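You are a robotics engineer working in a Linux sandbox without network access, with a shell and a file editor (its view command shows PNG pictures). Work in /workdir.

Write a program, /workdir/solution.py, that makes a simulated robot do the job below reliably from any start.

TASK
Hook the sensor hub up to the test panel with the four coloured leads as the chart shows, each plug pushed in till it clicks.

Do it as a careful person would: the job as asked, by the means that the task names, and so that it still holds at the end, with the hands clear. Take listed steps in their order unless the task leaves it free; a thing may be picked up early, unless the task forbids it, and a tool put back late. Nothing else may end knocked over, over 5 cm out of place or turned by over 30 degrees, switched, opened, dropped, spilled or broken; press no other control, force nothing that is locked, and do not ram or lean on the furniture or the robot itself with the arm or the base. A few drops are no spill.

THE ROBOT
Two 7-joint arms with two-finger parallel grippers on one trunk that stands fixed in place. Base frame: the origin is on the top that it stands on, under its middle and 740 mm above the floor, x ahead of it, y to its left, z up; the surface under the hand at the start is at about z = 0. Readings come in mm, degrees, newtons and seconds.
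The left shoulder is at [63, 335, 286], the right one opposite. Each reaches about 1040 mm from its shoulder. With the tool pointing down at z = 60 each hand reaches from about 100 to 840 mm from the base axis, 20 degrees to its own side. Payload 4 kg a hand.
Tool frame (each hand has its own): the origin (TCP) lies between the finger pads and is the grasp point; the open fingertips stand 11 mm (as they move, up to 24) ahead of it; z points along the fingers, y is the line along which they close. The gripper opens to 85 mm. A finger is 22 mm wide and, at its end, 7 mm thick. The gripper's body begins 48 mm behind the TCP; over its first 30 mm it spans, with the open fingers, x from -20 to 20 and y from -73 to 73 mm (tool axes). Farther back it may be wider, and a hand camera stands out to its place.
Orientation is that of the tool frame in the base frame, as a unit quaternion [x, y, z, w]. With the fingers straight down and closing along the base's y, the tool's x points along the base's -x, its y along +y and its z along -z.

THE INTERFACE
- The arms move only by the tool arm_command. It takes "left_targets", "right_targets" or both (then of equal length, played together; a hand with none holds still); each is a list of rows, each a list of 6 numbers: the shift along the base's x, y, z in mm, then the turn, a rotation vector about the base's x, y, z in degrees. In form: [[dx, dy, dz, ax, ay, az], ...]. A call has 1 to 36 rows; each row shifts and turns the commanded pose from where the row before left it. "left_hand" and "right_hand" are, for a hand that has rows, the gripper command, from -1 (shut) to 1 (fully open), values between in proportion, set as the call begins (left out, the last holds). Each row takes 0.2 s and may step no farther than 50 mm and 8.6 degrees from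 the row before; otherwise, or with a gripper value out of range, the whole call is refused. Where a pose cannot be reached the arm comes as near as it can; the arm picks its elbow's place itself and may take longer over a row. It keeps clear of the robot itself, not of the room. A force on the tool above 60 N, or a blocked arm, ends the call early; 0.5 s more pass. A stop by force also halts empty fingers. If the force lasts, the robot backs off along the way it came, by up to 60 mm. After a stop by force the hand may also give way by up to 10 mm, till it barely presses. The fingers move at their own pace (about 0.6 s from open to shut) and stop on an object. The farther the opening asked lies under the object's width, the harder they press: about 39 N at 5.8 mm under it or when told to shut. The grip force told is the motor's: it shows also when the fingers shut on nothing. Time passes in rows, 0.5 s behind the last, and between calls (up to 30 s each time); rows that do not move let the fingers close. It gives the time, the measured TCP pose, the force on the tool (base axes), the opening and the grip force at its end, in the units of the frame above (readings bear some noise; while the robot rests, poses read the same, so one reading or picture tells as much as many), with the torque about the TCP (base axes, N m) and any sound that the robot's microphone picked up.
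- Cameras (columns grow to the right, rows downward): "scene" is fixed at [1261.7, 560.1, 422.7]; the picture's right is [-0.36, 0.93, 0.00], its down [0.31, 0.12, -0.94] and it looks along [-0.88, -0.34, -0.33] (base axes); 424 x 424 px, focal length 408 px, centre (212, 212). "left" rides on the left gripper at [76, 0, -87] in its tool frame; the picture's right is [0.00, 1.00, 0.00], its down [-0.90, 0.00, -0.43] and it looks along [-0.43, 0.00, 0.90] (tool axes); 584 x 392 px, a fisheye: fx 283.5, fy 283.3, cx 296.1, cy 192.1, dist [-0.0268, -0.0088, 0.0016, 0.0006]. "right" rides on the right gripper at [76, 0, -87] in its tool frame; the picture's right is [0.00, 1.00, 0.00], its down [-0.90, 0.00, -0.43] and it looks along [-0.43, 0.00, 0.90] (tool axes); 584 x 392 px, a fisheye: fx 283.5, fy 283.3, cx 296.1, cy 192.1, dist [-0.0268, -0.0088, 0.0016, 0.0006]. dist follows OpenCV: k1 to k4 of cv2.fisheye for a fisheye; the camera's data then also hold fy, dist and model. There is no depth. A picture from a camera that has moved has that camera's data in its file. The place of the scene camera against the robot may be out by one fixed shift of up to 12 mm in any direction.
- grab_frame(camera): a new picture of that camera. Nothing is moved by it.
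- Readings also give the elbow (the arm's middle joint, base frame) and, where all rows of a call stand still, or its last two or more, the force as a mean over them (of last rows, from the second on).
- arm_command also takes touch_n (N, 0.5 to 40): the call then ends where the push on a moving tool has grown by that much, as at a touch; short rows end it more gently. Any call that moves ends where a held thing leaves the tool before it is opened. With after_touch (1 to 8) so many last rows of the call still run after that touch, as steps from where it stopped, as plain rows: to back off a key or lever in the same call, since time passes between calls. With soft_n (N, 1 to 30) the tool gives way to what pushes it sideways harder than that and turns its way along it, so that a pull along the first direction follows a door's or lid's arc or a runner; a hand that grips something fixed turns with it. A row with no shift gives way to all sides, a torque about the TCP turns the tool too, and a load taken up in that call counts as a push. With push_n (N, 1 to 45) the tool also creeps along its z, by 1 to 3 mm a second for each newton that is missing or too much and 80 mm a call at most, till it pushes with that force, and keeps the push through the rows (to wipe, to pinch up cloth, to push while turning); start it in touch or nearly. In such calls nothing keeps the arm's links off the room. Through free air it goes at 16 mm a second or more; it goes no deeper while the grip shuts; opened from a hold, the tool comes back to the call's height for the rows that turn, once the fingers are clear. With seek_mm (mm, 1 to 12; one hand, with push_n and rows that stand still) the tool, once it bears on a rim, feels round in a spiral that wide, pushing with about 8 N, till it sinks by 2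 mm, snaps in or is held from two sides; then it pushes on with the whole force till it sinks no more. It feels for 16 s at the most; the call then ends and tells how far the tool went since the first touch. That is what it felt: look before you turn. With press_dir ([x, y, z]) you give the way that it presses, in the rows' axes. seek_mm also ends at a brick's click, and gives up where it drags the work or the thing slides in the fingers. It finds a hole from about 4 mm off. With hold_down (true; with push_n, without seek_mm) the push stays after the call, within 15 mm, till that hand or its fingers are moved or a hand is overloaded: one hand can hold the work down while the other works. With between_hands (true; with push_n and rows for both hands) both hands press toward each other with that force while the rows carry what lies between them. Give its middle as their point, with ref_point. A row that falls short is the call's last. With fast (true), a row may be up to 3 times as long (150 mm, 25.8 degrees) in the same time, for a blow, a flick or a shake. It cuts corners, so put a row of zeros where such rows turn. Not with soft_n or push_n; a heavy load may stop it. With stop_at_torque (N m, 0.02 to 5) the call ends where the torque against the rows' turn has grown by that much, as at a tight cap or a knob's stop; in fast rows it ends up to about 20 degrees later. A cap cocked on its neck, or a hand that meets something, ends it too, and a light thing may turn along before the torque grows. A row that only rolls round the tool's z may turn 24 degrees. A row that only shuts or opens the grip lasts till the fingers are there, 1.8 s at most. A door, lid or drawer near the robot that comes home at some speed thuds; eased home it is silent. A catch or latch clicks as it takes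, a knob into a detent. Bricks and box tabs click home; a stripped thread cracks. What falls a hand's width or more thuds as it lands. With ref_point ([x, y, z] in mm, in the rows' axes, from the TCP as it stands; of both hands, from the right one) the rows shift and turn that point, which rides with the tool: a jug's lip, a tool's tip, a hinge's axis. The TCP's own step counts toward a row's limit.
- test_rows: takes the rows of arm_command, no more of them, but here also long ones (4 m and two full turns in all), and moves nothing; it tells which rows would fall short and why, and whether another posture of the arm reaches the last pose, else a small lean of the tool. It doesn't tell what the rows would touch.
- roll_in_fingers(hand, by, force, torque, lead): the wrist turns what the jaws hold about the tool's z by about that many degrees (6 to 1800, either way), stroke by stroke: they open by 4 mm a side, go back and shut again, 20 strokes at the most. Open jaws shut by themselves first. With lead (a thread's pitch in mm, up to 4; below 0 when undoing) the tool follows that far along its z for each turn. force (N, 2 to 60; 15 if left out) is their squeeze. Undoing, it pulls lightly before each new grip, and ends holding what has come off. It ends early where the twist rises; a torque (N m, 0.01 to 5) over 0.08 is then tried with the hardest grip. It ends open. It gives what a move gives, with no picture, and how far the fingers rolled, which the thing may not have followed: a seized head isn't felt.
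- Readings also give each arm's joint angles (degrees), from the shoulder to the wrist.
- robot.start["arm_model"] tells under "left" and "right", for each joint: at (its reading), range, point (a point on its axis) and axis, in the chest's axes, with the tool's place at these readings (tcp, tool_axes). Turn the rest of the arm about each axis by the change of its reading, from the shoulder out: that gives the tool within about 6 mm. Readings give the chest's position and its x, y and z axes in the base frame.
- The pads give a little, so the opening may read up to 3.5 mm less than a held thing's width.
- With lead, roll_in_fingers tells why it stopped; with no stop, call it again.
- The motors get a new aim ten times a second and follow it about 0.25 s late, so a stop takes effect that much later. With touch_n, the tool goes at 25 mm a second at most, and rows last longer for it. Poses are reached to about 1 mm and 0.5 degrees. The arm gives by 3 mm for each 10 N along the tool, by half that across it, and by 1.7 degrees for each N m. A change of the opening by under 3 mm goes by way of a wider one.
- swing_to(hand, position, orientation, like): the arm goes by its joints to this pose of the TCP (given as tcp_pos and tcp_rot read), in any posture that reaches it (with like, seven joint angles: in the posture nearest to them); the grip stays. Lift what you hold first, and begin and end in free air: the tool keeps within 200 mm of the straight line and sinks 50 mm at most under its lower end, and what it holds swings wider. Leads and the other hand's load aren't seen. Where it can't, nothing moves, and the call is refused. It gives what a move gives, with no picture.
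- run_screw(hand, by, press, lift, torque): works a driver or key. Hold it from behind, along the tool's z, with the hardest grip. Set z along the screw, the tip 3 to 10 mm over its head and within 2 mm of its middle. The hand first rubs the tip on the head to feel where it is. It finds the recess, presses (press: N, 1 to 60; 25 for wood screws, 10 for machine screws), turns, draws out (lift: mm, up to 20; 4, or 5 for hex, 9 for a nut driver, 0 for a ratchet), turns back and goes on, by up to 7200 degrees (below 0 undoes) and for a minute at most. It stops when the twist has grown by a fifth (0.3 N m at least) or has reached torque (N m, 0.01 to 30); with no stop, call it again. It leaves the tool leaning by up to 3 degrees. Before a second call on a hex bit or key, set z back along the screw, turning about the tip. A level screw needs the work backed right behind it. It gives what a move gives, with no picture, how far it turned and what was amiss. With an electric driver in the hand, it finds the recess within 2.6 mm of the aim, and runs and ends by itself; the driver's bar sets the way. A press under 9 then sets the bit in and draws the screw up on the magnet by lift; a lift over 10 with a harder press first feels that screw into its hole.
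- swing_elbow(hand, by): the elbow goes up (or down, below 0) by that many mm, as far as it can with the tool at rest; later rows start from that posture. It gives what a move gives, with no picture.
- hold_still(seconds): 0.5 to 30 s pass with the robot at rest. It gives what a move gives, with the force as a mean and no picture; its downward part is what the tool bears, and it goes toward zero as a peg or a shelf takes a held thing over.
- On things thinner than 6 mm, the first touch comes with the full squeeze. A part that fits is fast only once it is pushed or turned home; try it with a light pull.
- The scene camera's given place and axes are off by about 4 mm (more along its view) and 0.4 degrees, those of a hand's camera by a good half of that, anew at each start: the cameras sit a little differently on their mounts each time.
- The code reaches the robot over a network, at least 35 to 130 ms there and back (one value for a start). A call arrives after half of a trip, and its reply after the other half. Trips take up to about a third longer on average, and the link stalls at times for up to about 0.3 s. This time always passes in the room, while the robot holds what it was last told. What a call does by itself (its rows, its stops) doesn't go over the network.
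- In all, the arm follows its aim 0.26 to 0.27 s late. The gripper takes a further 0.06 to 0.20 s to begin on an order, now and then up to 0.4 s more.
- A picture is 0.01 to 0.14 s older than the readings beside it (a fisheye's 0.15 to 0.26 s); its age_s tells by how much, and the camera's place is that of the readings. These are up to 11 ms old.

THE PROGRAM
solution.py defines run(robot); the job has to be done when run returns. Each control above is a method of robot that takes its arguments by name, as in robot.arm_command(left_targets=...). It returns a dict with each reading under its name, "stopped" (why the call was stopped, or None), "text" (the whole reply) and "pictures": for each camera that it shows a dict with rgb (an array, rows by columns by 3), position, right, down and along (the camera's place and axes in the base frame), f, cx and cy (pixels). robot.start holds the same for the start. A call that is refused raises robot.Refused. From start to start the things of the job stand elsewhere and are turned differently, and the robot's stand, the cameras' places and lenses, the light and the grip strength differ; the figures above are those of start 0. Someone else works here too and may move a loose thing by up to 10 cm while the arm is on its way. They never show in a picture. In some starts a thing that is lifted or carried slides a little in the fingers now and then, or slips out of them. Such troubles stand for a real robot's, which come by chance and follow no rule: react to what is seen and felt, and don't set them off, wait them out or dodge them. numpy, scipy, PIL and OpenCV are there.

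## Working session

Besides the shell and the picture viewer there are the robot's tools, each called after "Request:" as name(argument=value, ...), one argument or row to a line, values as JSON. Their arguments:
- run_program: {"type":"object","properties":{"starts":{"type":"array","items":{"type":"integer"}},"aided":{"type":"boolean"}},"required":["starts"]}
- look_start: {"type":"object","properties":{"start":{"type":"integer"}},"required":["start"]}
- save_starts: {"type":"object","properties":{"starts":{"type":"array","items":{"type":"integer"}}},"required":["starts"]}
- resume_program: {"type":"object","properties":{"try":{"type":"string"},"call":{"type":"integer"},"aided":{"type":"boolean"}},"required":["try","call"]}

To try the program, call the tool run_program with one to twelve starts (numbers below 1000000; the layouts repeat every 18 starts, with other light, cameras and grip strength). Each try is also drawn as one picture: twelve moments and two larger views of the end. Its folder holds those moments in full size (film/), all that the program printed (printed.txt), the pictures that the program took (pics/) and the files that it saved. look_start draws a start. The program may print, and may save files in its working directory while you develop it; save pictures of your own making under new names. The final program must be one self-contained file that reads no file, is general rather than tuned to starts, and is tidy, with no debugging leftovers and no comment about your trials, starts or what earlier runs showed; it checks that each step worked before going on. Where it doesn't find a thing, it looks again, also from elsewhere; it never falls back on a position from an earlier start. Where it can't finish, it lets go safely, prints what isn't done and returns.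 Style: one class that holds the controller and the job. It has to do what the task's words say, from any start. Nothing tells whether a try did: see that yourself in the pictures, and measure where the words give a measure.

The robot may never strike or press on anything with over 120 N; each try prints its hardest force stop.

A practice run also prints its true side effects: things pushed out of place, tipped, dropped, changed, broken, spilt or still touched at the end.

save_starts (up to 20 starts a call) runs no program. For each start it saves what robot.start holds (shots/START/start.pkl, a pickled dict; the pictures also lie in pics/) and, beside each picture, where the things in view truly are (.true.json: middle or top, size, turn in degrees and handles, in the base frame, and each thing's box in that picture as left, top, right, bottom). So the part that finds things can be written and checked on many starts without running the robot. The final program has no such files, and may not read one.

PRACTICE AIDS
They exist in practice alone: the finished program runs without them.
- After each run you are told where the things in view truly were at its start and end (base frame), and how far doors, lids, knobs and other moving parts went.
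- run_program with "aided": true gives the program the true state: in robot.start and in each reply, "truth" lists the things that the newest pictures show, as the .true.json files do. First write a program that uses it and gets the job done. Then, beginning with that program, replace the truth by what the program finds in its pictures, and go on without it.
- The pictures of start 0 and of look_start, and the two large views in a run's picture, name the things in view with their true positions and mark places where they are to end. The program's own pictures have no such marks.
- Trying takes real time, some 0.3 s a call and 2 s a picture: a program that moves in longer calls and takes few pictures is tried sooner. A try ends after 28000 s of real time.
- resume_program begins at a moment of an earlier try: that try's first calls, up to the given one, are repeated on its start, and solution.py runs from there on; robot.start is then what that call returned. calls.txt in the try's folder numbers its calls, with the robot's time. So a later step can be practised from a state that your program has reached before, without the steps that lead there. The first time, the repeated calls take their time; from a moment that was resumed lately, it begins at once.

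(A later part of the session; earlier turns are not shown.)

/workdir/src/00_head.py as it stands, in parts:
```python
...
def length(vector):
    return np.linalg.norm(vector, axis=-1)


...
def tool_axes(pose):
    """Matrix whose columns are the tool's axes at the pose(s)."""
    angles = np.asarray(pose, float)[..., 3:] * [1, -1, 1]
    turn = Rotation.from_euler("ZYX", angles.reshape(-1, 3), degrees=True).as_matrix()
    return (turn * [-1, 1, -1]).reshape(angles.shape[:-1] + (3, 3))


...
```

```bash
cd /workdir/runs; ls -la --time-style=full-iso 010_start14 010_start0 | cut -c24-; cut -c1-260 010_start14/log.txt | head -150
```

```text
nt     4096 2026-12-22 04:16:33.275367404 +0000 .
nt     4096 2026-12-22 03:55:51.571322020 +0000 ..
nt     9757 1970-01-01 00:00:00.000000000 +0000 calls.txt
nt     4096 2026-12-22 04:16:33.215367402 +0000 film
nt  1039087 1970-01-01 00:00:00.000000000 +0000 film.png
nt 45531316 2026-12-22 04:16:02.435366277 +0000 log.pkl
nt    22632 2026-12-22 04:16:02.419606075 +0000 log.txt
nt     4096 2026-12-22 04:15:57.056913554 +0000 pics
nt      507 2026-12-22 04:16:02.419606075 +0000 printed.txt
nt    68128 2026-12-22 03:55:51.578748927 +0000 solution.py



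nt     4096 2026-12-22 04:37:58.827414390 +0000 .
nt     4096 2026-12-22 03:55:51.571322020 +0000 ..
nt    19280 1970-01-01 00:00:00.000000000 +0000 calls.txt
nt     4096 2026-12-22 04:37:58.759414387 +0000 film
nt  1102376 1970-01-01 00:00:00.000000000 +0000 film.png
nt 83471888 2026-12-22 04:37:23.531413100 +0000 log.pkl
nt    45578 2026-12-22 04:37:23.499889536 +0000 log.txt
nt    12288 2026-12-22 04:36:54.671432515 +0000 pics
nt      511 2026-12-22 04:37:23.499889536 +0000 printed.txt
nt    68128 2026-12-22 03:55:51.019322000 +0000 solution.py
  12.0 #6 PIC 0 locate_boxes right [390.8, -463.1, 353.4, 29.6, 20.2, 0.1]
  16.8 #8 route left [337.7, -195.3, 122.3, 45.0, 35.0, 0.0] -> None  
  26.1 #12 PIC 1 survey_box left [250.3, -133.0, 154.1, 75.3, 35.2, 0.3]
  26.1 #12 route left [196.9, 705.6, 360.0, 222.4, 0.0, 0.0] -> None  
  31.4 #16 PIC 2 survey_box right [494.7, -352.7, 124.0, 45.0, 35.0, -0.0]
  31.4 #16 route left [196.9, 705.6, 360.0, 222.4, 0.0, 0.0] -> None  
  35.6 #20 PIC 3 learn_job right [496.7, -196.5, 312.6, 45.0, 35.0, -0.0]
  35.6 #20 cheapest_insertion -> {cost:inf}  
  46.6 #26 PIC 4 look_at_leads left [208.4, -103.4, 212.7, 45.2, 0.2, -0.4]
  60.4 #33 PIC 5 look_at_leads right [443.1, -462.7, 273.4, 14.8, 0.2, -0.1]
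  60.4 #33 look_at_leads 0 -> None y342 [173.0, 126.0]/-90/0.91 | o592 [-170.0, 93.0]/90/0.90 [390.0, 94.0]/-90/0.92 | g468 [-343.0, 151.0]/78/0.90 [189.0, 271.0]/-102/0.90 | p543 [-254.0, 69.0]/93/0.89 [294.0, 44.0]/-87/0.90 
  60.4 #33 cheapest_insertion -> {cost:1.00 thing:{colour:yellow point:[437.3, -445.7, 8.0] heading:315.87 match:0.91} hand:right pose:[430.1, -438.8, 24.5, 135.9, 0.0, 0.0] gap:1.00 blocked:False socket:{box:1 place:2 colour:yellow} goal:[459.8, -386.3, 92.0,
  66.6 #37 PIC 6 hover right [430.6, -438.7, 79.9, 135.9, -0.3, -0.1]
  66.6 #38 hover -> {cost:4.50 thing:{colour:yellow point:[438.4, -444.9, 8.0] heading:315.32 match:0.92} hand:right pose:[431.3, -437.9, 29.5, 135.3, 0.0, 0.0] gap:6.00 blocked:False socket:{box:1 place:2 colour:yellow} goal:[459.8, -386.3, 92.0, 225.3, 0.0, 
  70.8 #40 come_down -> 0.80  
  72.5 #41 pinch -> True 16.00 
  78.0 #45 PIC 7 see_hold right [458.7, -385.1, 91.5, 225.1, 0.3, 0.2]
  78.0 #45   fit yellow [8.7, 22.5, 179.7, 0.0] ([12.0, 17.8, 185.5, -0.2],0.88)
  85.1 #48   CMD right [491.7, -354.1, 75.5, 224.9, 2.7, -0.6] stopped in row 3 (right hand): it sank and bears again, or is held from two sides; the com {the right tool went since the first touch:(5.80,5.70,1.30) heard:snap} (-0.60,-0.70,0.30) 16.20
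  85.1 #48 push_in -> True [12.3, 12.4, 1.0, -0.4, 3.0, -0.6] 
  88.2 #50 plug_in -> True  
  88.2 #50 cheapest_insertion -> {cost:1.06 thing:{colour:orange point:[216.5, -181.6, 8.0] heading:134.99 match:0.90} hand:left pose:[223.6, -188.7, 24.5, 135.0, 0.0, 0.0] gap:1.00 blocked:False socket:{box:0 place:1 colour:orange} goal:[251.8, -177.8, 92.0, 
 104.6 #57 PIC 8 hover left [222.6, -189.3, 79.7, 135.1, 0.1, 0.1]
 104.6 #58 hover -> {cost:0.66 thing:{colour:orange point:[216.8, -180.7, 8.0] heading:135.09 match:0.92} hand:left pose:[223.9, -187.8, 24.5, 135.1, 0.0, 0.0] gap:1.00 blocked:False socket:{box:0 place:1 colour:orange} goal:[251.8, -177.8, 92.0, 45.5, 0.0, 0.
 109.7 #61 come_down -> 0.40  
 111.2 #62 pinch -> True 16.40 
 115.9 #66 PIC 9 see_hold left [252.0, -177.8, 91.4, 45.3, -0.0, 0.0]
 115.9 #66   fit orange [-9.8, 17.0, -0.0, 0.0] ([-9.5, 17.1, 9.4, -0.5],0.89)
 122.5 #69   CMD left [280.5, -146.6, 69.6, 45.1, -2.2, 0.3] stopped in row 3 (left hand): it sank and bears again, or is held from two sides; the comm {the left tool went since the first touch:(5.00,5.40,0.80) heard:snap} (-0.80,-0.70,-0.10) 16.40
 122.5 #69 push_in -> True [7.4, 9.4, 0.6, -0.4, -2.2, 0.3] 
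 125.4 #71 plug_in -> True  
 125.4 #71 cheapest_insertion -> {cost:0.93 thing:{colour:purple point:[173.6, -104.9, 8.0] heading:137.94 match:0.89} hand:left pose:[181.1, -111.6, 24.5, 137.9, 0.0, 0.0] gap:1.00 blocked:False socket:{box:0 place:3 colour:purple} goal:[316.0, -240.8, 92.0, 
 131.1 #75 PIC 10 hover left [182.0, -111.9, 78.8, 137.7, -0.1, 0.3]
 131.1 #76 hover -> {cost:0.99 thing:{colour:purple point:[174.6, -104.0, 8.0] heading:138.11 match:0.91} hand:left pose:[182.0, -110.7, 24.5, 138.1, 0.0, 0.0] gap:1.00 blocked:False socket:{box:0 place:3 colour:purple} goal:[316.0, -240.8, 92.0, 45.5, 0.0, 0.
 136.5 #79 come_down -> 0.30  
 138.6 #80 pinch -> True 16.10 
 145.3 #84 PIC 11 see_hold left [315.3, -240.8, 91.3, 45.8, 0.1, -0.4]
 145.3 #84   fit purple [-9.0, 17.0, -0.2, 0.0] ([-14.5, 25.6, 2.8, -1.0],0.70)
 152.1 #88 come_down -> -0.11  
 155.2 #90 lay_down left -> None  
 155.2 #90 plug_in -> False  
 155.2 #90 cheapest_insertion -> {cost:inf}  
 161.7 #94 PIC 12 look_at_leads left [179.5, -132.0, 213.2, 45.4, -0.3, -0.0]
 178.3 #101 PIC 13 look_at_leads right [441.7, -463.1, 271.7, 15.2, -0.1, -0.1]
 178.3 #101 look_at_leads 1 -> None y505 [-322.0, 215.0]/93/0.89 | o508 [341.0, 96.0]/-83/0.92 | g477 [-345.0, 153.0]/78/0.90 [188.0, 274.0]/-102/0.90 | p543 [-63.0, 142.0]/-2/0.88 [288.0, 48.0]/-90/0.89 
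 178.3 #101 cheapest_insertion -> {cost:0.75 thing:{colour:purple point:[257.7, -291.1, 8.0] heading:43.26 match:0.88} hand:left pose:[250.5, -297.9, 24.5, 43.3, 0.0, 0.0] gap:1.00 blocked:False socket:{box:0 place:3 colour:purple} goal:[316.0, -240.8, 92.0, 4
 182.3 #103 route left [250.5, -297.9, 80.0, 43.3, 0.0, 0.0] -> None  
 182.3 #103 hover -> None  
 182.3 #103 plug_in -> False  
 182.3 #103 cheapest_insertion -> {cost:inf}  
 193.3 #108 PIC 14 look_at_leads left [178.8, -77.1, 212.9, 45.3, 0.2, -0.3]
 206.6 #115 PIC 15 look_at_leads right [411.0, -508.3, 304.8, -15.2, 20.1, -0.1]
 206.6 #115 look_at_leads 2 -> None y247  | o441 [340.0, 96.0]/-83/0.92 | g357 [-344.0, 153.0]/78/0.90 [188.0, 274.0]/-101/0.92 | p539 [-63.0, 142.0]/-2/0.87 [287.0, 48.0]/-90/0.89 
 206.6 #115 cheapest_insertion -> {cost:1.20 thing:{colour:green point:[344.3, -560.9, 8.0] heading:304.50 match:0.92} hand:right pose:[338.6, -552.6, 24.5, 124.5, 0.0, 0.0] gap:1.00 blocked:False socket:{box:1 place:3 colour:green} goal:[491.8, -418.0, 92.0, 
 215.1 #119 PIC 16 hover right [337.2, -550.9, 78.5, 124.5, -0.1, -0.1]
 215.1 #120 hover -> {cost:1.20 thing:{colour:green point:[345.8, -560.5, 8.0] heading:303.22 match:0.91} hand:right pose:[340.3, -552.1, 24.5, 123.2, 0.0, 0.0] gap:1.00 blocked:False socket:{box:1 place:3 colour:green} goal:[491.8, -418.0, 92.0, 225.3, 0.0, 0
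 220.5 #123 come_down -> 0.30  
 221.9 #124 pinch -> True 16.60 
 227.7 #128 PIC 17 see_hold right [490.6, -416.0, 92.7, 225.3, 0.4, 0.3]
 227.7 #128   fit green [10.7, 16.7, 179.8, 0.0] ([-12.2, 44.5, 164.3, -0.9],0.80)
 234.3 #132 come_down -> 0.73  
 237.4 #134 lay_down right -> None  
 237.4 #134 plug_in -> False  
 237.4 #134 cheapest_insertion -> {cost:inf}  
 245.3 #138 PIC 18 look_at_leads right [399.4, -488.1, 301.4, 30.0, 19.8, -0.1]
 259.6 #145 PIC 19 look_at_leads left [41.5, -107.0, 214.3, 135.2, -0.3, 0.0]
 259.6 #145 look_at_leads 3 -> None y355 [-322.0, 214.0]/93/0.90 | o365 [341.0, 96.0]/-83/0.92 | g263 [-279.0, 164.0]/79/0.90 [197.0, 137.0]/-14/0.91 | p304 [-68.0, 143.0]/-9/0.89 [288.0, 47.0]/-90/0.88 
 259.6 #145 cheapest_insertion -> {cost:1.19 thing:{colour:green point:[447.3, -470.0, 8.0] heading:31.73 match:0.91} hand:right pose:[438.8, -475.3, 24.5, 31.7, 0.0, 0.0] gap:1.00 blocked:False socket:{box:1 place:3 colour:green} goal:[491.8, -418.0, 92.0, 45
 276.2 #152 PIC 20 hover right [439.3, -476.0, 80.9, 31.8, -0.0, -0.1]
 276.2 #153 hover -> {cost:0.79 thing:{colour:green point:[447.6, -469.0, 8.0] heading:31.81 match:0.92} hand:right pose:[439.1, -474.3, 24.5, 31.8, 0.0, 0.0] gap:1.00 blocked:False socket:{box:1 place:3 colour:green} goal:[491.8, -418.0, 92.0, 45.3, 0.0, 0.0]
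 281.3 #156 come_down -> 0.40  
 283.0 #157 pinch -> True 15.90 
 286.6 #161 PIC 21 see_hold right [491.5, -417.5, 92.1, 45.5, 0.1, -0.2]
 286.6 #161   fit green [-10.2, 16.9, 0.1, 0.0] ([-16.8, 24.6, -5.4, -0.1],0.83)
 293.6 #164   CMD right [522.2, -388.0, 69.8, 44.1, -2.2, 0.1] stopped in row 3 (right hand): it sank and bears again, or is held from two sides; the com {the right tool went since the first touch:(8.50,6.00,0.50) heard:snap} (-0.80,-1.40,-1.00) 15.90
 293.6 #164 push_in -> True [14.1, 13.5, 0.9, -1.3, -2.3, 0.1] 
 296.5 #166 plug_in -> True  
 296.5 #166 cheapest_insertion -> {cost:0.77 thing:{colour:purple point:[253.7, -288.3, 8.0] heading:36.22 match:0.89} hand:left pose:[245.7, -294.3, 24.5, 36.2, 0.0, 0.0] gap:1.00 blocked:False socket:{box:0 place:3 colour:purple} goal:[316.0, -240.8, 92.0, 4
 300.4 #168 route left [245.7, -294.3, 80.0, 36.2, 0.0, 0.0] -> None  
 300.4 #168 hover -> None  
 300.4 #168 plug_in -> False  
 300.4 #168 cheapest_insertion -> {cost:inf}  
 311.5 #173 PIC 22 look_at_leads left [44.3, -104.1, 212.8, 135.1, 0.1, -0.1]
 326.0 #180 PIC 23 look_at_leads right [492.7, -446.9, 275.5, 29.9, -0.1, 0.1]
 326.0 #180 look_at_leads 1 -> None y329 [-322.0, 213.0]/93/0.90 | o343 [341.0, 96.0]/-83/0.92 | g308 [-273.0, 167.0]/79/0.90 | p249 [288.0, 47.0]/-90/0.90 [-70.0, 143.0]/-8/0.89 
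 326.0 #180 cheapest_insertion -> {cost:1.31 thing:{colour:purple point:[574.8, -470.1, 8.0] heading:315.04 match:0.90} hand:right pose:[567.7, -463.0, 24.5, 135.0, 0.0, 0.0] gap:1.00 blocked:False socket:{box:1 place:1 colour:purple} goal:[427.8, -354.7, 92.0
 333.1 #184 PIC 24 hover right [566.9, -462.5, 79.9, 135.2, 0.1, -0.2]
 333.1 #185 hover -> {cost:1.30 thing:{colour:purple point:[575.7, -468.4, 8.0] heading:314.83 match:0.91} hand:right pose:[568.6, -461.3, 24.5, 134.8, 0.0, 0.0] gap:1.00 blocked:False socket:{box:1 place:1 colour:purple} goal:[427.8, -354.7, 92.0, 225.3, 0.0,
 338.5 #188 come_down -> 0.10  
 339.9 #189 pinch -> True 16.30 
 345.9 #193 PIC 25 see_hold right [427.9, -354.4, 92.4, 225.2, 0.3, 0.0]
 345.9 #193   fit purple [10.5, 16.5, 179.9, 0.0] ([-30.6, 53.2, 180.2, -0.5],0.64)
 352.4 #197 come_down -> 1.15  
 355.7 #199 lay_down right -> None  
 355.7 #199 plug_in -> False  
 355.7 #199 cheapest_insertion -> {cost:inf}  
 363.6 #203 PIC 26 look_at_leads right [442.5, -463.4, 272.2, 15.2, -0.0, -0.3]
 378.7 #208 PIC 27 look_at_leads right [151.0, -48.4, 212.9, 404.9, 0.1, 0.2]
 378.7 #208 look_at_leads 2 -> None y341  | o506 [331.0, 96.0]/-84/0.92 | g454 [-267.0, 171.0]/80/0.89 | p508 [-61.0, 142.0]/9/0.88 [116.0, 142.0]/-4/0.83 
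 378.7 #208 cheapest_insertion -> {cost:1.50 thing:{colour:orange point:[570.7, -535.2, 8.0] heading:321.01 match:0.92} hand:right pose:[562.9, -528.9, 24.5, 141.0, 0.0, 0.0] gap:1.00 blocked:False socket:{box:1 place:0 colour:orange} goal:[395.8, -323.1, 92.0
 391.8 #213 PIC 28 hover right [563.8, -527.3, 81.0, 141.0, -0.0, 0.0]
 391.8 #214 hover -> {cost:1.50 thing:{colour:orange point:[571.6, -534.0, 8.0] heading:321.13 match:0.92} hand:right pose:[563.8, -527.7, 24.5, 141.1, 0.0, 0.0] gap:1.00 blocked:False socket:{box:1 place:0 colour:orange} goal:[395.8, -323.1, 92.0, 225.3, 0.0,
 396.9 #217 come_down -> 0.30  
 398.4 #218 pinch -> True 16.20 
 405.1 #222 PIC 29 see_hold right [395.2, -323.6, 91.7, 225.3, 0.2, 0.2]
 405.1 #222   fit orange [9.5, 16.9, 180.0, 0.0] ([12.5, 12.7, 184.8, -0.4],0.83)
 413.4 #225   CMD right [425.7, -290.5, 69.1, 225.5, 2.1, -0.4] stopped in row 3 (right hand): it sank and bears again, or is held from two sides; the com {the right tool went since the first touch:(5.40,9.30,0.60) heard:snap} (-0.80,-0.50,0.50) 16.20
 413.4 #225 push_in -> True [10.6, 13.0, 0.2, 0.2, 2.1, -0.4] 
 416.3 #227 plug_in -> True  
 416.3 #227 cheapest_insertion -> {cost:0.75 thing:{colour:purple point:[259.4, -292.7, 8.0] heading:54.64 match:0.88} hand:left pose:[253.6, -300.9, 24.5, 54.6, 0.0, 0.0] gap:1.00 blocked:False socket:{box:0 place:3 colour:purple} goal:[316.0, -240.8, 92.0, 4
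 420.4 #229 route left [253.6, -300.9, 80.0, 54.6, 0.0, 0.0] -> None  
 420.4 #229 hover -> None  
 420.4 #229 plug_in -> False  
 420.4 #229 cheapest_insertion -> {cost:inf}  
 429.2 #233 PIC 30 look_at_leads right [101.3, -48.0, 274.1, 134.8, -0.2, 0.2]
 436.8 #237 PIC 31 look_at_leads right [491.5, -443.6, 270.9, 30.3, 0.1, -0.1]
 436.8 #237 look_at_leads 1 -> None y316 [-320.0, 215.0]/93/0.90 | o187  | g294 [-266.0, 170.0]/79/0.89 | p326 [-66.0, 142.0]/2/0.88 [81.0, 139.0]/11/0.80 
 436.8 #237 cheapest_insertion -> {cost:3.30 thing:{colour:green point:[93.8, -168.4, 8.0] heading:124.74 match:0.89} hand:left pose:[99.6, -176.7, 26.5, 124.7, -15.0, 0.0] gap:1.00 blocked:False socket:{box:0 place:2 colour:green} goal:[283.8, -209.3, 92.0, 4
 440.9 #239 route left [99.6, -176.7, 80.0, 124.7, -15.0, 0.0] -> None  
 440.9 #239 hover -> None  
 440.9 #239 plug_in -> False  
 440.9 #239 cheapest_insertion -> {cost:inf}  
 451.9 #244 PIC 32 look_at_leads left [101.0, -156.3, 272.7, 225.1, -0.2, -0.2]
 465.7 #251 PIC 33 look_at_leads right [410.1, -509.2, 305.4, -15.1, 19.8, -0.2]
 465.7 #251 look_at_leads 2 -> None y388 [-322.0, 214.0]/93/0.89 | o344  | g305 [-268.0, 169.0]/80/0.88 | p265 [-63.0, 140.0]/7/0.88 
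 465.7 #251 cheapest_insertion -> {cost:3.53 thing:{colour:yellow point:[23.1, -161.1, 8.0] heading:138.76 match:0.89} hand:left pose:[30.7, -167.7, 26.5, 138.8, -15.0, 0.0] gap:1.00 blocked:False socket:{box:0 place:0 colour:yellow} goal:[219.6, -146.2, 92.0,
 468.8 #253 route left [30.7, -167.7, 80.0, 138.8, -15.0, 0.0] -> None  
 468.8 #253 hover -> None  
 468.8 #253 plug_in -> False  
 468.8 #253 cheapest_insertion -> {cost:inf}  
 479.7 #258 PIC 34 look_at_leads left [99.9, -154.7, 272.7, 225.0, -0.4, -0.1]
 494.2 #265 PIC 35 look_at_leads right [424.9, -541.4, 212.1, 44.8, -0.1, 0.0]
 494.2 #265 look_at_leads 3 -> None y447 [-321.0, 214.0]/93/0.88 | o447  | g406 [-268.0, 169.0]/80/0.88 | p481 [-63.0, 139.0]/8/0.88 [77.0, 131.0]/12/0.85 
 494.2 #265 cheapest_insertion -> {cost:3.55 thing:{colour:purple point:[259.8, -289.0, 8.0] heading:53.88 match:0.88} hand:left pose:[254.0, -297.1, 24.5, 233.9, 0.0, 0.0] gap:1.00 blocked:False socket:{box:0 place:3 colour:purple} goal:[316.0, -240.8, 92.0, 
 497.5 #267 route left [254.0, -297.1, 80.0, 233.9, 0.0, 0.0] -> None  
 497.5 #267 hover -> None  
 497.5 #267 plug_in -> False  
 497.5 #267 cheapest_insertion -> {cost:inf}  
 506.4 #271 PIC 36 look_at_leads right [101.7, -46.6, 211.3, 134.6, -0.1, -0.0]
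 514.4 #275 PIC 37 look_at_leads right [438.2, -529.6, 275.3, 195.1, -0.3, 0.0]
 514.4 #275 look_at_leads 0 -> None y298 [-321.0, 215.0]/93/0.90 | o172  | g263 [-267.0, 170.0]/79/0.89 | p321 [76.0, 139.0]/13/0.84 [-66.0, 140.0]/1/0.85 
 514.4 #275 cheapest_insertion -> {cost:3.89 thing:{colour:purple point:[359.7, -386.5, 8.0] heading:58.04 match:0.84} hand:right pose:[354.4, -395.0, 29.5, 58.0, 0.0, 0.0] gap:6.00 blocked:False socket:{box:1 place:1 colour:purple} goal:[427.8, -354.7, 92.0, 
 522.2 #279 PIC 38 hover right [352.9, -395.1, 79.1, 58.0, 0.2, -0.4]
 522.2 #279 hover -> None  
 522.2 #279 plug_in -> False  
 522.2 #279 cheapest_insertion -> {cost:inf}  
 528.0 #283 PIC 39 look_at_leads right [444.3, -460.4, 272.8, 15.1, -0.3, 0.4]
 535.4 #287 PIC 40 look_at_leads right [100.0, -48.8, 272.9, 135.0, 0.3, -0.2]
 535.4 #287 look_at_leads 1 -> None y326 [-321.0, 215.0]/93/0.90 | o205  | g290 [-267.0, 170.0]/80/0.89 | p326 [-66.0, 142.0]/4/0.90 [83.0, 138.0]/11/0.79 
 535.4 #287 cheapest_insertion -> {cost:6.71 thing:{colour:purple point:[365.3, -390.6, 8.0] heading:56.43 match:0.79} hand:right pose:[359.8, -398.9, 29.5, 236.4, 0.0, 0.0] gap:6.00 blocked:False socket:{box:1 place:1 colour:purple} goal:[427.8, -354.7, 92.0,
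```

View /workdir/runs/010_start14/film.png

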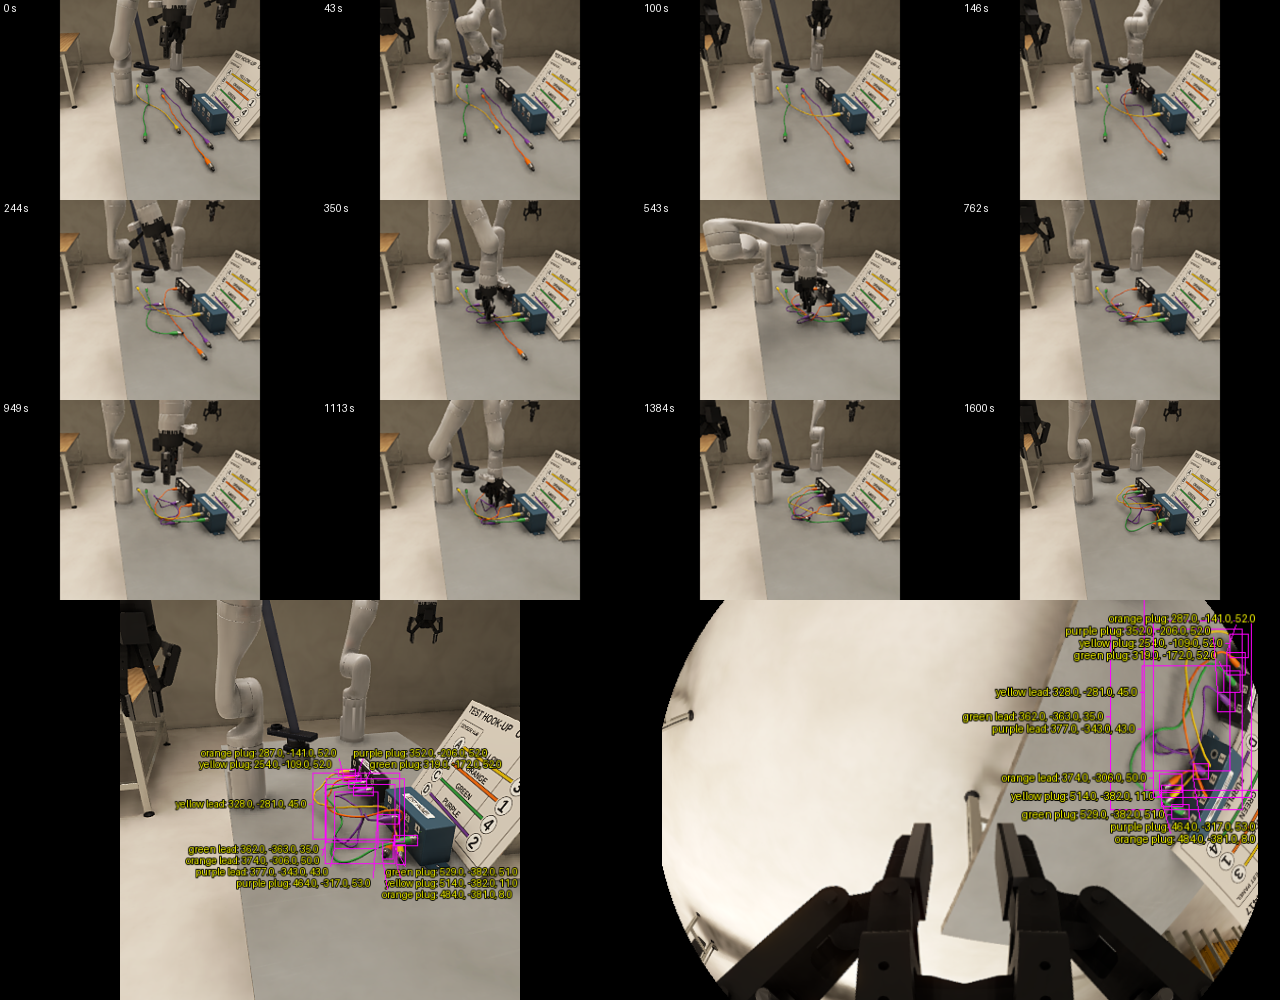

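```bash
cd /workdir/dev; cat > pk.py <<'E'
# pk.py run tag|indices [crop] : montage of logged pictures
import sys,pickle,glob,cv2,numpy as np
L=pickle.load(open(glob.glob(f'/workdir/runs/{sys.argv[1]}/log.pkl')[0],'rb'))
idx=[int(x) for x in sys.argv[2].split(',')] if sys.argv[2][0].isdigit() else [k for k,l in enumerate(L) if l['tag']==sys.argv[2]]
mode=sys.argv[3] if len(sys.argv)>3 else ''
ims=[]
for k in idx:
    im=L[k]['picture']['rgb'][...,::-1]
    if mode=='hand': im=cv2.resize(im[130:370,241:351],None,fx=1.6,fy=1.6,interpolation=cv2.INTER_CUBIC)
    if mode=='hover': im=cv2.resize(im[60:290,196:396],None,fx=1.5,fy=1.5,interpolation=cv2.INTER_CUBIC)
    im=np.ascontiguousarray(im); cv2.putText(im,str(k),(3,18),0,0.6,(0,0,255),2); ims.append(im)
c=min({'hand':9,'hover':5}.get(mode,3),len(ims))
while len(ims)%c: ims.append(ims[0]*0)
cv2.imwrite('/workdir/v/z.png',np.vstack([np.hstack(ims[i:i+c]) for i in range(0,len(ims),c)]))
E
python3 pk.py 010_start14 see_hold hand; grep -h "fit " ../runs/010_start14/log.txt | cut -c8-; echo; grep -E "fit |CMD|push_in|None|False|pull|lay" ../runs/010_start0/log.txt | cut -c1-150 | sed 's/stopped in row 3.*{/{/'
```

```text
#45   fit yellow [8.7, 22.5, 179.7, 0.0] ([12.0, 17.8, 185.5, -0.2],0.88)
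#66   fit orange [-9.8, 17.0, -0.0, 0.0] ([-9.5, 17.1, 9.4, -0.5],0.89)
#84   fit purple [-9.0, 17.0, -0.2, 0.0] ([-14.5, 25.6, 2.8, -1.0],0.70)
#128   fit green [10.7, 16.7, 179.8, 0.0] ([-12.2, 44.5, 164.3, -0.9],0.80)
#161   fit green [-10.2, 16.9, 0.1, 0.0] ([-16.8, 24.6, -5.4, -0.1],0.83)
#193   fit purple [10.5, 16.5, 179.9, 0.0] ([-30.6, 53.2, 180.2, -0.5],0.64)
#222   fit orange [9.5, 16.9, 180.0, 0.0] ([12.5, 12.7, 184.8, -0.4],0.83)
#300   fit purple [14.0, 20.3, -180.0, 0.0] ([26.9, 4.7, -163.9, -1.0],0.82)
#308   fit purple [26.9, 20.3, -180.0, 0.0] ([27.0, 4.9, -162.1, -0.2],0.81)
#316   fit purple [27.0, 20.3, -180.0, 0.0] ([26.3, 4.5, -163.6, -0.5],0.80)
#426   fit purple [8.9, 21.1, 180.0, 0.0] ([-16.1, 47.7, 133.7, 0.2],0.62)
#474   fit purple [4.2, 16.7, 179.9, 0.0] ([-29.2, 51.1, 180.5, 0.5],0.75)
#573   fit purple [-9.2, 16.6, 0.1, 0.0] ([-9.6, 34.4, 31.0, -0.2],0.88)
#608   fit green [-13.2, 15.9, -14.9, 0.0] ([-16.6, 21.5, -3.2, -0.1],0.93)
#655   fit yellow [-15.8, 14.7, -15.2, 0.0] ([-14.5, 15.4, 5.8, -0.4],0.91)
#816   fit purple [-8.4, 21.0, 0.3, 0.0] ([-15.1, 49.5, -11.4, -1.1],0.80)

  39.4 #26 look_at_leads 0 -> None y598 [175.0, 208.0]/-97/0.89 [-381.0, 147.0]/83/0.91 | o575 [238.0, 47.0]/-99/0.90 [-315.0, -34.0]/80/0.89 | g117 [
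  39.4 #26 cheapest_insertion -> {cost:0.79 thing:{colour:yellow point:[576.4, 309.0, 8.0] heading:38.43 match:0.89} hand:left pose:[568.6, 302.8, 24.
  47.5 #31 hover -> {cost:0.79 thing:{colour:yellow point:[575.0, 309.9, 8.0] heading:38.81 match:0.93} hand:left pose:[567.2, 303.6, 24.5, 38.8, 0.0,
  59.1 #39   fit yellow [-12.3, 16.8, -0.1, 0.0] ([-12.5, 18.0, 6.1, -0.3],0.92)
  65.7 #42   CMD left [428.2, 417.3, 70.5, 134.9, -3.3, -0.1] stopped in row 3 (left hand): it sank and bears again, or is held from two sides; the co
  65.7 #42 push_in -> True [-9.5, 9.2, 1.7, -0.4, -3.2, -0.1] 
  68.5 #44 cheapest_insertion -> {cost:1.61 thing:{colour:green point:[318.1, -69.9, 8.0] heading:224.30 match:0.91} hand:right pose:[325.3, -63.0, 24
  83.2 #52 hover -> {cost:1.22 thing:{colour:green point:[315.5, -70.3, 8.0] heading:223.94 match:0.92} hand:right pose:[322.7, -63.4, 24.5, 223.9, 0.
  94.9 #60   fit green [-11.5, 16.7, -0.1, 0.0] ([-13.9, 19.7, 2.9, 0.1],0.93)
 101.7 #63   CMD right [250.5, 241.6, 69.8, 134.7, -2.5, 0.1] stopped in row 3 (right hand): it sank and bears again, or is held from two sides; the c
 101.7 #63 push_in -> True [-11.5, 11.4, 1.1, -0.5, -2.4, 0.1] 
 104.5 #65 cheapest_insertion -> {cost:2.07 thing:{colour:purple point:[657.0, 555.1, 8.0] heading:40.01 match:0.91} hand:left pose:[649.3, 548.6, 24.
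 115.2 #68 route left [649.3, 548.6, 80.0, 40.0, 0.0, 0.0] -> None  
 115.2 #68 hover -> None  
 115.2 #68 plug_in -> False  
 125.5 #76 look_at_leads 1 -> None y465 [-333.0, 152.0]/86/0.91 | o537 [238.0, 47.0]/-99/0.91 [-316.0, -35.0]/81/0.89 | g254 [263.0, 302.0]/-93/0.90 |
 125.5 #76 cheapest_insertion -> {cost:1.18 thing:{colour:green point:[705.4, 305.6, 8.0] heading:42.54 match:0.90} hand:left pose:[698.0, 298.8, 24.5
 134.2 #81 hover -> {cost:1.18 thing:{colour:green point:[704.6, 306.0, 8.0] heading:42.88 match:0.92} hand:left pose:[697.2, 299.2, 24.5, 42.9, 0.0, 
 145.8 #89   fit green [-10.1, 17.0, 0.1, 0.0] ([-12.8, 20.4, 0.4, -0.0],0.93)
 152.1 #92   CMD left [459.3, 451.0, 69.6, 135.1, -1.4, -1.1] stopped in row 3 (left hand): it sank and bears again, or is held from two sides; the co
 152.1 #92 push_in -> True [-10.3, 11.2, 0.6, -0.3, -1.5, -1.1] 
 154.8 #94 cheapest_insertion -> {cost:1.66 thing:{colour:yellow point:[179.3, -12.8, 8.0] heading:221.39 match:0.91} hand:right pose:[186.8, -6.2, 24
 172.7 #102 hover -> {cost:1.27 thing:{colour:yellow point:[178.1, -13.3, 8.0] heading:221.31 match:0.92} hand:right pose:[185.6, -6.7, 24.5, 221.3, 0
 184.2 #110   fit yellow [-10.3, 17.0, 0.0, 0.0] ([-9.5, 16.9, 8.2, -0.1],0.91)
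 194.1 #113   CMD right [184.4, 177.4, 68.9, 134.6, -1.9, 0.2] stopped in row 3 (right hand): it sank and bears again, or is held from two sides; the 
 194.1 #113 push_in -> True [-11.2, 8.0, -0.1, -0.7, -2.0, 0.2] 
 196.8 #115 cheapest_insertion -> {cost:2.06 thing:{colour:purple point:[656.0, 554.5, 8.0] heading:40.07 match:0.91} hand:left pose:[648.4, 548.1, 24
 207.2 #118 route left [648.4, 548.1, 80.0, 40.1, 0.0, 0.0] -> None  
 207.2 #118 hover -> None  
 207.2 #118 plug_in -> False  
 217.4 #126 look_at_leads 1 -> None y388  | o514 [238.0, 47.0]/-98/0.91 [-315.0, -34.0]/81/0.90 | g366  | p535 [-139.0, 36.0]/85/0.90 [405.0, 92.0]/-9
 217.4 #126 cheapest_insertion -> {cost:4.24 thing:{colour:purple point:[656.3, 554.6, 8.0] heading:40.11 match:0.91} hand:left pose:[648.6, 548.1, 24
 224.6 #131 hover -> {cost:4.25 thing:{colour:purple point:[657.0, 555.8, 8.0] heading:39.68 match:0.91} hand:left pose:[649.3, 549.4, 24.5, 219.7, 0.
 237.0 #139   fit purple [9.2, 16.6, 179.9, 0.0] ([5.6, 21.3, 181.2, 0.4],0.91)
 243.3 #142   CMD left [393.0, 387.7, 69.9, 315.3, 2.3, -0.2] stopped in row 3 (left hand): it sank and bears again, or is held from two sides; the co
 243.3 #142 push_in -> True [-8.2, 6.8, 1.3, -0.0, 2.4, -0.2] 
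 255.1 #152 look_at_leads 0 -> None y363  | o472 [239.0, 45.0]/-99/0.91 [-315.0, -35.0]/81/0.90 | g333  | p420 [-104.0, 78.0]/110/0.87 
 255.1 #152 cheapest_insertion -> {cost:3.12 thing:{colour:orange point:[505.7, 469.8, 8.0] heading:36.67 match:0.91} hand:left pose:[503.3, 468.0, 24
 263.7 #156 hover -> None  
 263.7 #156 plug_in -> False  
 274.5 #164 look_at_leads 1 -> None y378  | o476 [238.0, 47.0]/-99/0.90 [-315.0, -35.0]/80/0.90 | g355  | p446 [-106.0, 81.0]/109/0.91 
 274.5 #164 cheapest_insertion -> {cost:5.71 thing:{colour:orange point:[506.9, 467.6, 8.0] heading:36.78 match:0.90} hand:left pose:[504.5, 465.8, 24
 281.0 #169 hover -> {cost:5.60 thing:{colour:orange point:[507.1, 469.1, 8.0] heading:36.84 match:0.92} hand:left pose:[504.7, 467.3, 24.5, 216.8, 0.
 292.7 #177   fit orange [3.4, 16.9, 179.9, 0.0] ([5.5, 14.3, 186.1, 0.4],0.75)
 302.4 #184 lay_down left -> None  
 302.4 #184 plug_in -> False  
 313.9 #192 look_at_leads 2 -> None y446  | o525 [59.0, 173.0]/44/0.88 [-313.0, 8.0]/85/0.86 | g364  | p418 [-108.0, 90.0]/110/0.91 
 313.9 #192 cheapest_insertion -> {cost:1.45 thing:{colour:orange point:[91.0, 102.9, 8.0] heading:220.10 match:0.86} hand:right pose:[98.6, 109.4, 24
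 333.7 #200 hover -> {cost:1.04 thing:{colour:orange point:[92.0, 106.7, 8.0] heading:219.30 match:0.93} hand:right pose:[99.8, 113.0, 24.5, 219.3, 0.
 345.5 #208   fit orange [-9.2, 16.3, -0.1, 0.0] ([-8.0, 16.8, 8.1, 0.1],0.85)
 352.1 #211   CMD right [216.1, 211.2, 69.7, 134.7, -2.5, 0.4] stopped in row 3 (right hand): it sank and bears again, or is held from two sides; the 
 352.1 #211 push_in -> True [-10.0, 8.8, 1.4, -0.5, -2.4, 0.4] 
 370.9 #223 look_at_leads 0 -> None y443  | o526 [58.0, 176.0]/103/0.88 | g392  | p403 [-106.0, 90.0]/109/0.89 
 370.9 #223 cheapest_insertion -> {cost:4.17 thing:{colour:orange point:[471.8, 249.0, 8.0] heading:238.51 match:0.88} hand:left pose:[477.1, 257.5, 2
 377.1 #228 hover -> {cost:4.17 thing:{colour:orange point:[473.7, 246.9, 8.0] heading:234.72 match:0.85} hand:left pose:[479.5, 255.1, 29.5, 54.7, 0.
 392.7 #236   fit orange [11.2, 20.7, 179.9, 0.0] ([12.2, 17.5, 172.5, 0.2],0.76)
 401.9 #242 lay_down left -> None  
 401.9 #242 plug_in -> False  
 413.1 #250 look_at_leads 1 -> None y355  | o508 [35.0, 154.0]/41/0.86 | g316  | p378 [-100.0, 76.0]/103/0.83 
 413.1 #250 cheapest_insertion -> {cost:1.37 thing:{colour:orange point:[440.0, 248.2, 8.0] heading:176.78 match:0.86} hand:left pose:[443.0, 248.0, 2
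 418.5 #255 hover -> {cost:1.37 thing:{colour:orange point:[439.0, 253.1, 8.0] heading:179.08 match:0.90} hand:left pose:[442.0, 253.1, 24.5, 179.1, 0
 429.1 #263   fit orange [-2.5, 16.6, 0.1, 0.0] ([3.3, 9.5, 14.0, -0.4],0.92)
 447.9 #266   CMD left [355.8, 359.7, 63.8, 134.9, -1.8, -0.6] stopped in row 3 (left hand): it sank and bears again, or is held from two sides; the c
 447.9 #266 push_in -> False [-7.5, 4.6, -4.8, -0.4, -2.0, -0.6] 
 451.9 #271   fit orange [3.3, 16.6, 0.1, 0.0] ([-0.3, -12.0, -73.5, 0.2],0.79)
 461.2 #277 lay_down left -> None  
 461.2 #277 plug_in -> False  
 472.1 #285 look_at_leads 2 -> None y376  | o388 [49.0, 169.0]/54/0.88 | g332  | p330 [-108.0, 86.0]/100/0.91 
 472.1 #285 cheapest_insertion -> {cost:7.38 thing:{colour:orange point:[459.5, 247.3, 8.0] heading:189.63 match:0.88} hand:left pose:[480.5, 250.9, 3
 478.8 #290 hover -> {cost:7.38 thing:{colour:orange point:[460.0, 246.6, 8.0] heading:188.82 match:0.92} hand:left pose:[481.1, 249.9, 31.5, 188.8, 1
 488.2 #297   fit orange [-14.1, 28.7, 14.8, 0.0] ([-8.7, 23.6, 26.4, -0.2],0.84)
 499.6 #300   CMD left [366.3, 348.9, 78.5, 136.4, 5.6, -0.5] stopped in row 3 (left hand): it sank and bears again, or is held from two sides; the co
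 499.6 #300 push_in -> True [-10.5, 7.2, 0.9, 1.0, -9.1, -0.5] 
 510.3 #310 look_at_leads 0 -> None y435  | o438  | g409  | p403 [-109.0, 89.0]/100/0.92 
 510.3 #310 cheapest_pull -> {cost:3.13 thing:{colour:purple point:[442.0, 295.7, 3.0] heading:107.55} hand:left pose:[442.0, 295.7, 24.5, 107.6, 0.0,
 524.4 #318 pinch -> False 27.40 
 524.4 #318 pull -> False  
 532.6 #326 look_at_leads 1 -> None y332  | o418  | g331  | p396 [-109.0, 89.0]/99/0.93 
 532.6 #326 cheapest_pull -> {cost:inf}  
 543.6 #334 look_at_leads 2 -> None y408  | o407  | g353  | p372 [-107.0, 87.0]/100/0.92 
 543.6 #334 cheapest_pull -> {cost:inf}  
 555.7 #342 look_at_leads 3 -> None y411  | o441  | g402  | p384 [-108.0, 88.0]/97/0.89 
 555.7 #342 cheapest_pull -> {cost:inf}  
 566.5 #350 look_at_leads 0 -> None y421  | o406  | g378  | p389 [-108.0, 90.0]/100/0.91 
 566.5 #350 cheapest_pull -> {cost:inf}  
 575.5 #358 look_at_leads 1 -> None y348  | o411  | g337  | p394 [-109.0, 88.0]/99/0.93 
 575.5 #358 cheapest_pull -> {cost:4.90 thing:{colour:purple point:[389.3, 321.4, 3.0] heading:49.08} hand:left pose:[388.7, 315.2, 26.5, 84.1, 15.0, 
 598.0 #370 pull -> True  
 610.6 #378 look_at_leads 2 -> None y385  | o386  | g334  | p417 [-20.0, 218.0]/10/0.88 
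 610.6 #378 cheapest_insertion -> {cost:0.68 thing:{colour:purple point:[445.9, 164.1, 8.0] heading:145.77 match:0.88} hand:right pose:[454.2, 158.5, 
 617.9 #380 route right [454.2, 158.5, 80.0, 145.8, 0.0, 0.0] -> None  
 617.9 #380 hover -> None  
 617.9 #380 plug_in -> False  
 633.2 #389 look_at_leads 3 -> None y449  | o480  | g397  | p375 [-23.0, 219.0]/11/0.88 
 633.2 #389 cheapest_pull -> {cost:10.30 thing:{colour:purple point:[434.4, 258.0, 3.0] heading:136.62} hand:left pose:[434.4, 258.0, 24.5, 171.6, 0.0
 640.1 #391 route right [453.3, 155.8, 80.0, 325.9, 0.0, 0.0] -> None  
 640.1 #391 hover -> None  
 640.1 #391 plug_in -> False  
 649.6 #399 look_at_leads 0 -> None y418  | o440  | g383  | p361 [-24.0, 222.0]/15/0.90 
 649.6 #399 cheapest_insertion -> {cost:6.05 thing:{colour:purple point:[446.7, 158.4, 8.0] heading:150.01 match:0.90} hand:left pose:[459.7, 150.9, 2
 654.3 #404 hover -> {cost:6.04 thing:{colour:purple point:[445.3, 162.0, 8.0] heading:147.11 match:0.94} hand:left pose:[457.9, 153.9, 26.5, 147.1, 1
 664.6 #412   fit purple [-7.4, 21.3, 15.0, 0.0] ([-9.9, 24.3, 13.3, -0.1],0.92)
 671.4 #415   CMD left [283.8, 273.4, 70.2, 135.2, 11.1, -0.1] stopped in row 3 (left hand): it sank and bears again, or is held from two sides; the c
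 671.4 #415 push_in -> True [-10.8, 12.0, 0.1, -0.0, -3.9, -0.1] 
 676.9 #421   fit yellow [0.0, 0.0] ([-2.2, -1.5],0.93)
 676.9 #421   fit orange [0.0, 0.0] ([-2.4, -1.1],0.92)
 676.9 #421   fit green [0.0, 0.0] ([-2.1, 0.4],0.92)
 676.9 #421   fit purple [0.0, 0.0] ([-2.2, 1.6],0.91)
 681.0 #425   fit orange [0.0, 0.0] ([-1.9, -2.1],0.91)
 681.0 #425   fit purple [0.0, 0.0] ([-0.3, -1.0],0.93)
 681.0 #425   fit yellow [0.0, 0.0] ([-1.0, -1.0],0.90)
 681.0 #425   fit green [0.0, 0.0] ([-0.3, -0.1],0.91)
```

View /workdir/v/z.png

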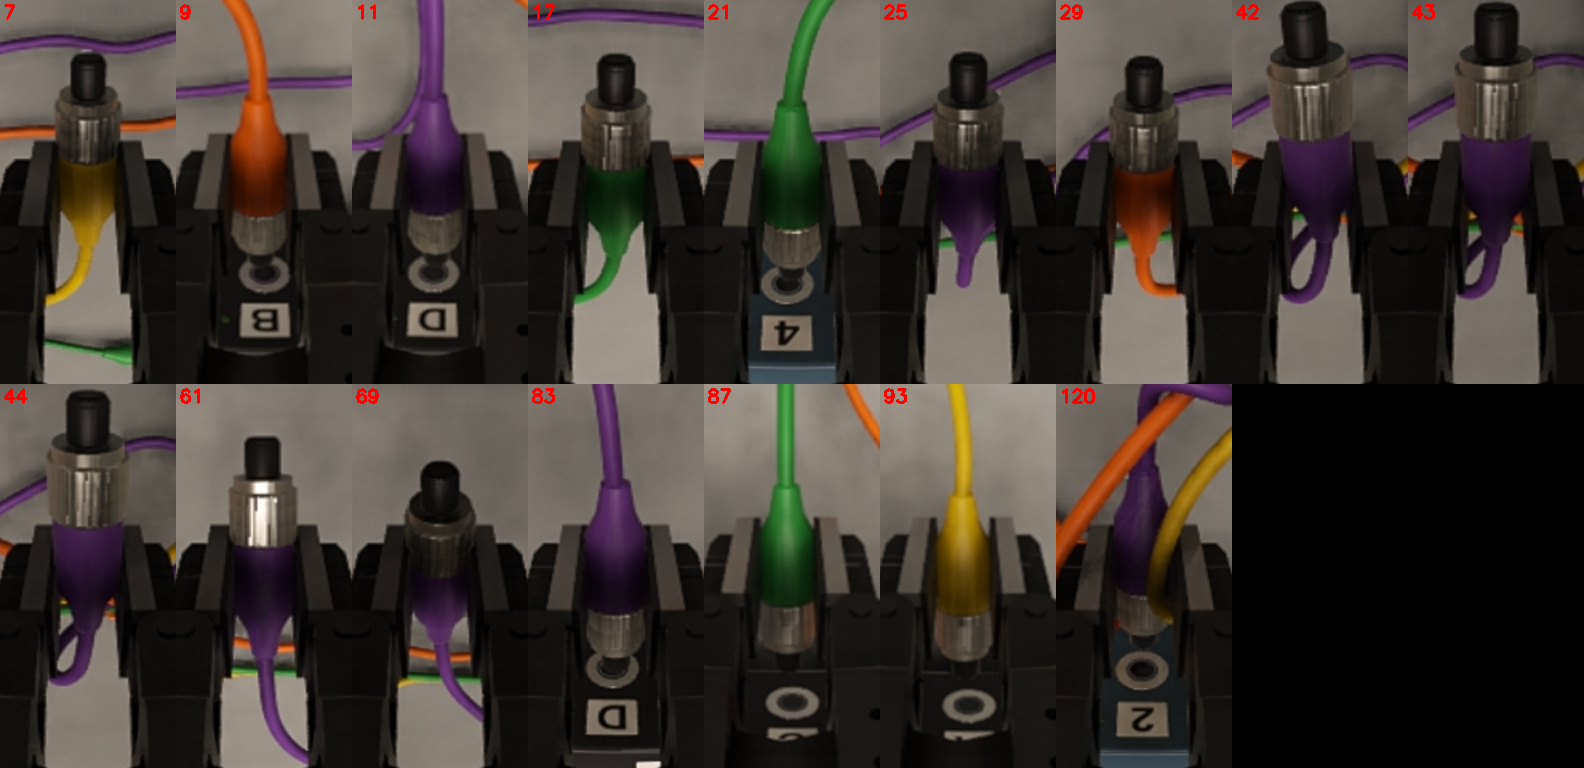

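```bash
cd /workdir/dev; cat > holds.py <<'E'
from fake import *
import pickle,glob
def load(run): return pickle.load(open(glob.glob(f'/workdir/runs/{run}/log.pkl')[0],'rb'))
def true_hold(l):
    P=[t for t in l['truth'] or [] if 'plug' in t['name']]
    if not P: return None
    t=min(P,key=lambda t:length(np.array(t['centre'])-l['pose'][:3]))
    return t['name'].split()[0],(np.array(t['centre'])-l['pose'][:3])@tool_axes(l['pose']),t['tilt'],t
if __name__=='__main__':
  for run in sys.argv[1:]:
    for k,l in enumerate(load(run)):
        if l['tag']=='see_hold':
            c,p,tilt,t=true_hold(l); print(k,c,l['hold'].round(1),'true',p.round(1),tilt,t['foot_top_z'],'pitch',l['pose'][4].round())
E
python3 holds.py 010_start14 010_start0; python3 pk.py 010_start0 see_hold hand
```

```text
7 yellow [  8.7  22.5 179.7] true [ 7.5  0.1 22.5] 89 [58.0, 81.0] pitch 0.0
9 orange [-9.8 17.  -0. ] true [-9.8 -0.2 16.4] 90 [66.0, 83.0] pitch -0.0
11 purple [-9.  17.  -0.2] true [-9.5  0.1 16.3] 90 [66.0, 83.0] pitch 0.0
17 green [ 10.7  16.7 179.8] true [10.3  0.2 15.6] 89 [66.0, 88.0] pitch 0.0
21 green [-10.2  16.9   0.1] true [-9.2 -0.  17.1] 90 [64.0, 86.0] pitch 0.0
25 purple [ 10.5  16.5 179.9] true [10.3 -0.2 15.4] 90 [65.0, 88.0] pitch 0.0
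29 orange [  9.5  16.9 180. ] true [ 9.5  0.1 16.7] 90 [66.0, 84.0] pitch 0.0
42 purple [  14.    20.3 -180. ] true [25.8 -1.1  4. ] 93 [76.0, 100.0] pitch -0.0
43 purple [  26.9   20.3 -180. ] true [25.  -0.2  5. ] 90 [76.0, 98.0] pitch -0.0
44 purple [  27.    20.3 -180. ] true [23.8  0.   5.4] 90 [76.0, 98.0] pitch -0.0
61 purple [  8.9  21.1 180. ] true [ 9.8  0.2 16.6] 74 [59.0, 94.0] pitch -0.0
69 purple [  4.2  16.7 179.9] true [ 6.5  0.1 13.6] 98 [64.0, 93.0] pitch 0.0
83 purple [-9.2 16.6  0.1] true [-8.8 -0.6 14.5] 95 [64.0, 91.0] pitch -0.0
87 green [-13.2  15.9 -14.9] true [-13.1   0.5  15.5] 90 [64.0, 87.0] pitch -15.0
93 yellow [-15.8  14.7 -15.2] true [-15.3  -0.   14.5] 90 [63.0, 85.0] pitch -15.0
120 purple [-8.4 21.   0.3] true [-6.4 -0.  20.2] 90 [59.0, 82.0] pitch -1.0
7 yellow [-12.3  16.8  -0.1] true [-12.3  -0.2  16.6] 90 [67.0, 83.0] pitch 0.0
9 green [-11.5  16.7  -0.1] true [-11.    0.2  16.2] 90 [66.0, 83.0] pitch -0.0
13 green [-10.1  17.    0.1] true [-10.2   0.4  16.9] 90 [67.0, 83.0] pitch -0.0
15 yellow [-10.3  17.    0. ] true [-9.5 -0.  16. ] 91 [66.0, 86.0] pitch 0.0
19 purple [  9.2  16.6 179.9] true [ 8.5 -0.  16.7] 90 [66.0, 82.0] pitch 0.0
26 orange [  3.4  16.9 179.9] true [ 2.3  0.4 16.8] 92 [67.0, 85.0] pitch -0.0
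30 orange [-9.2 16.3 -0.1] true [-7.6  0.2 15.5] 91 [68.0, 85.0] pitch 0.0
34 orange [ 11.2  20.7 179.9] true [10.  -0.1 17.8] 80 [57.0, 88.0] pitch -0.0
38 orange [-2.5 16.6  0.1] true [ 2.8 -0.2  8. ] 84 [73.0, 94.0] pitch 0.0
39 orange [ 3.3 16.6  0.1] true [-1.3  0.1  4.3] 45 [65.0, 114.0] pitch 0.0
43 orange [-14.1  28.7  14.8] true [-14.2  -1.   28.1] 91 [56.0, 79.0] pitch 15.0
63 purple [-7.4 21.3 15. ] true [-7.4  0.4 19.5] 93 [64.0, 85.0] pitch 15.0
```

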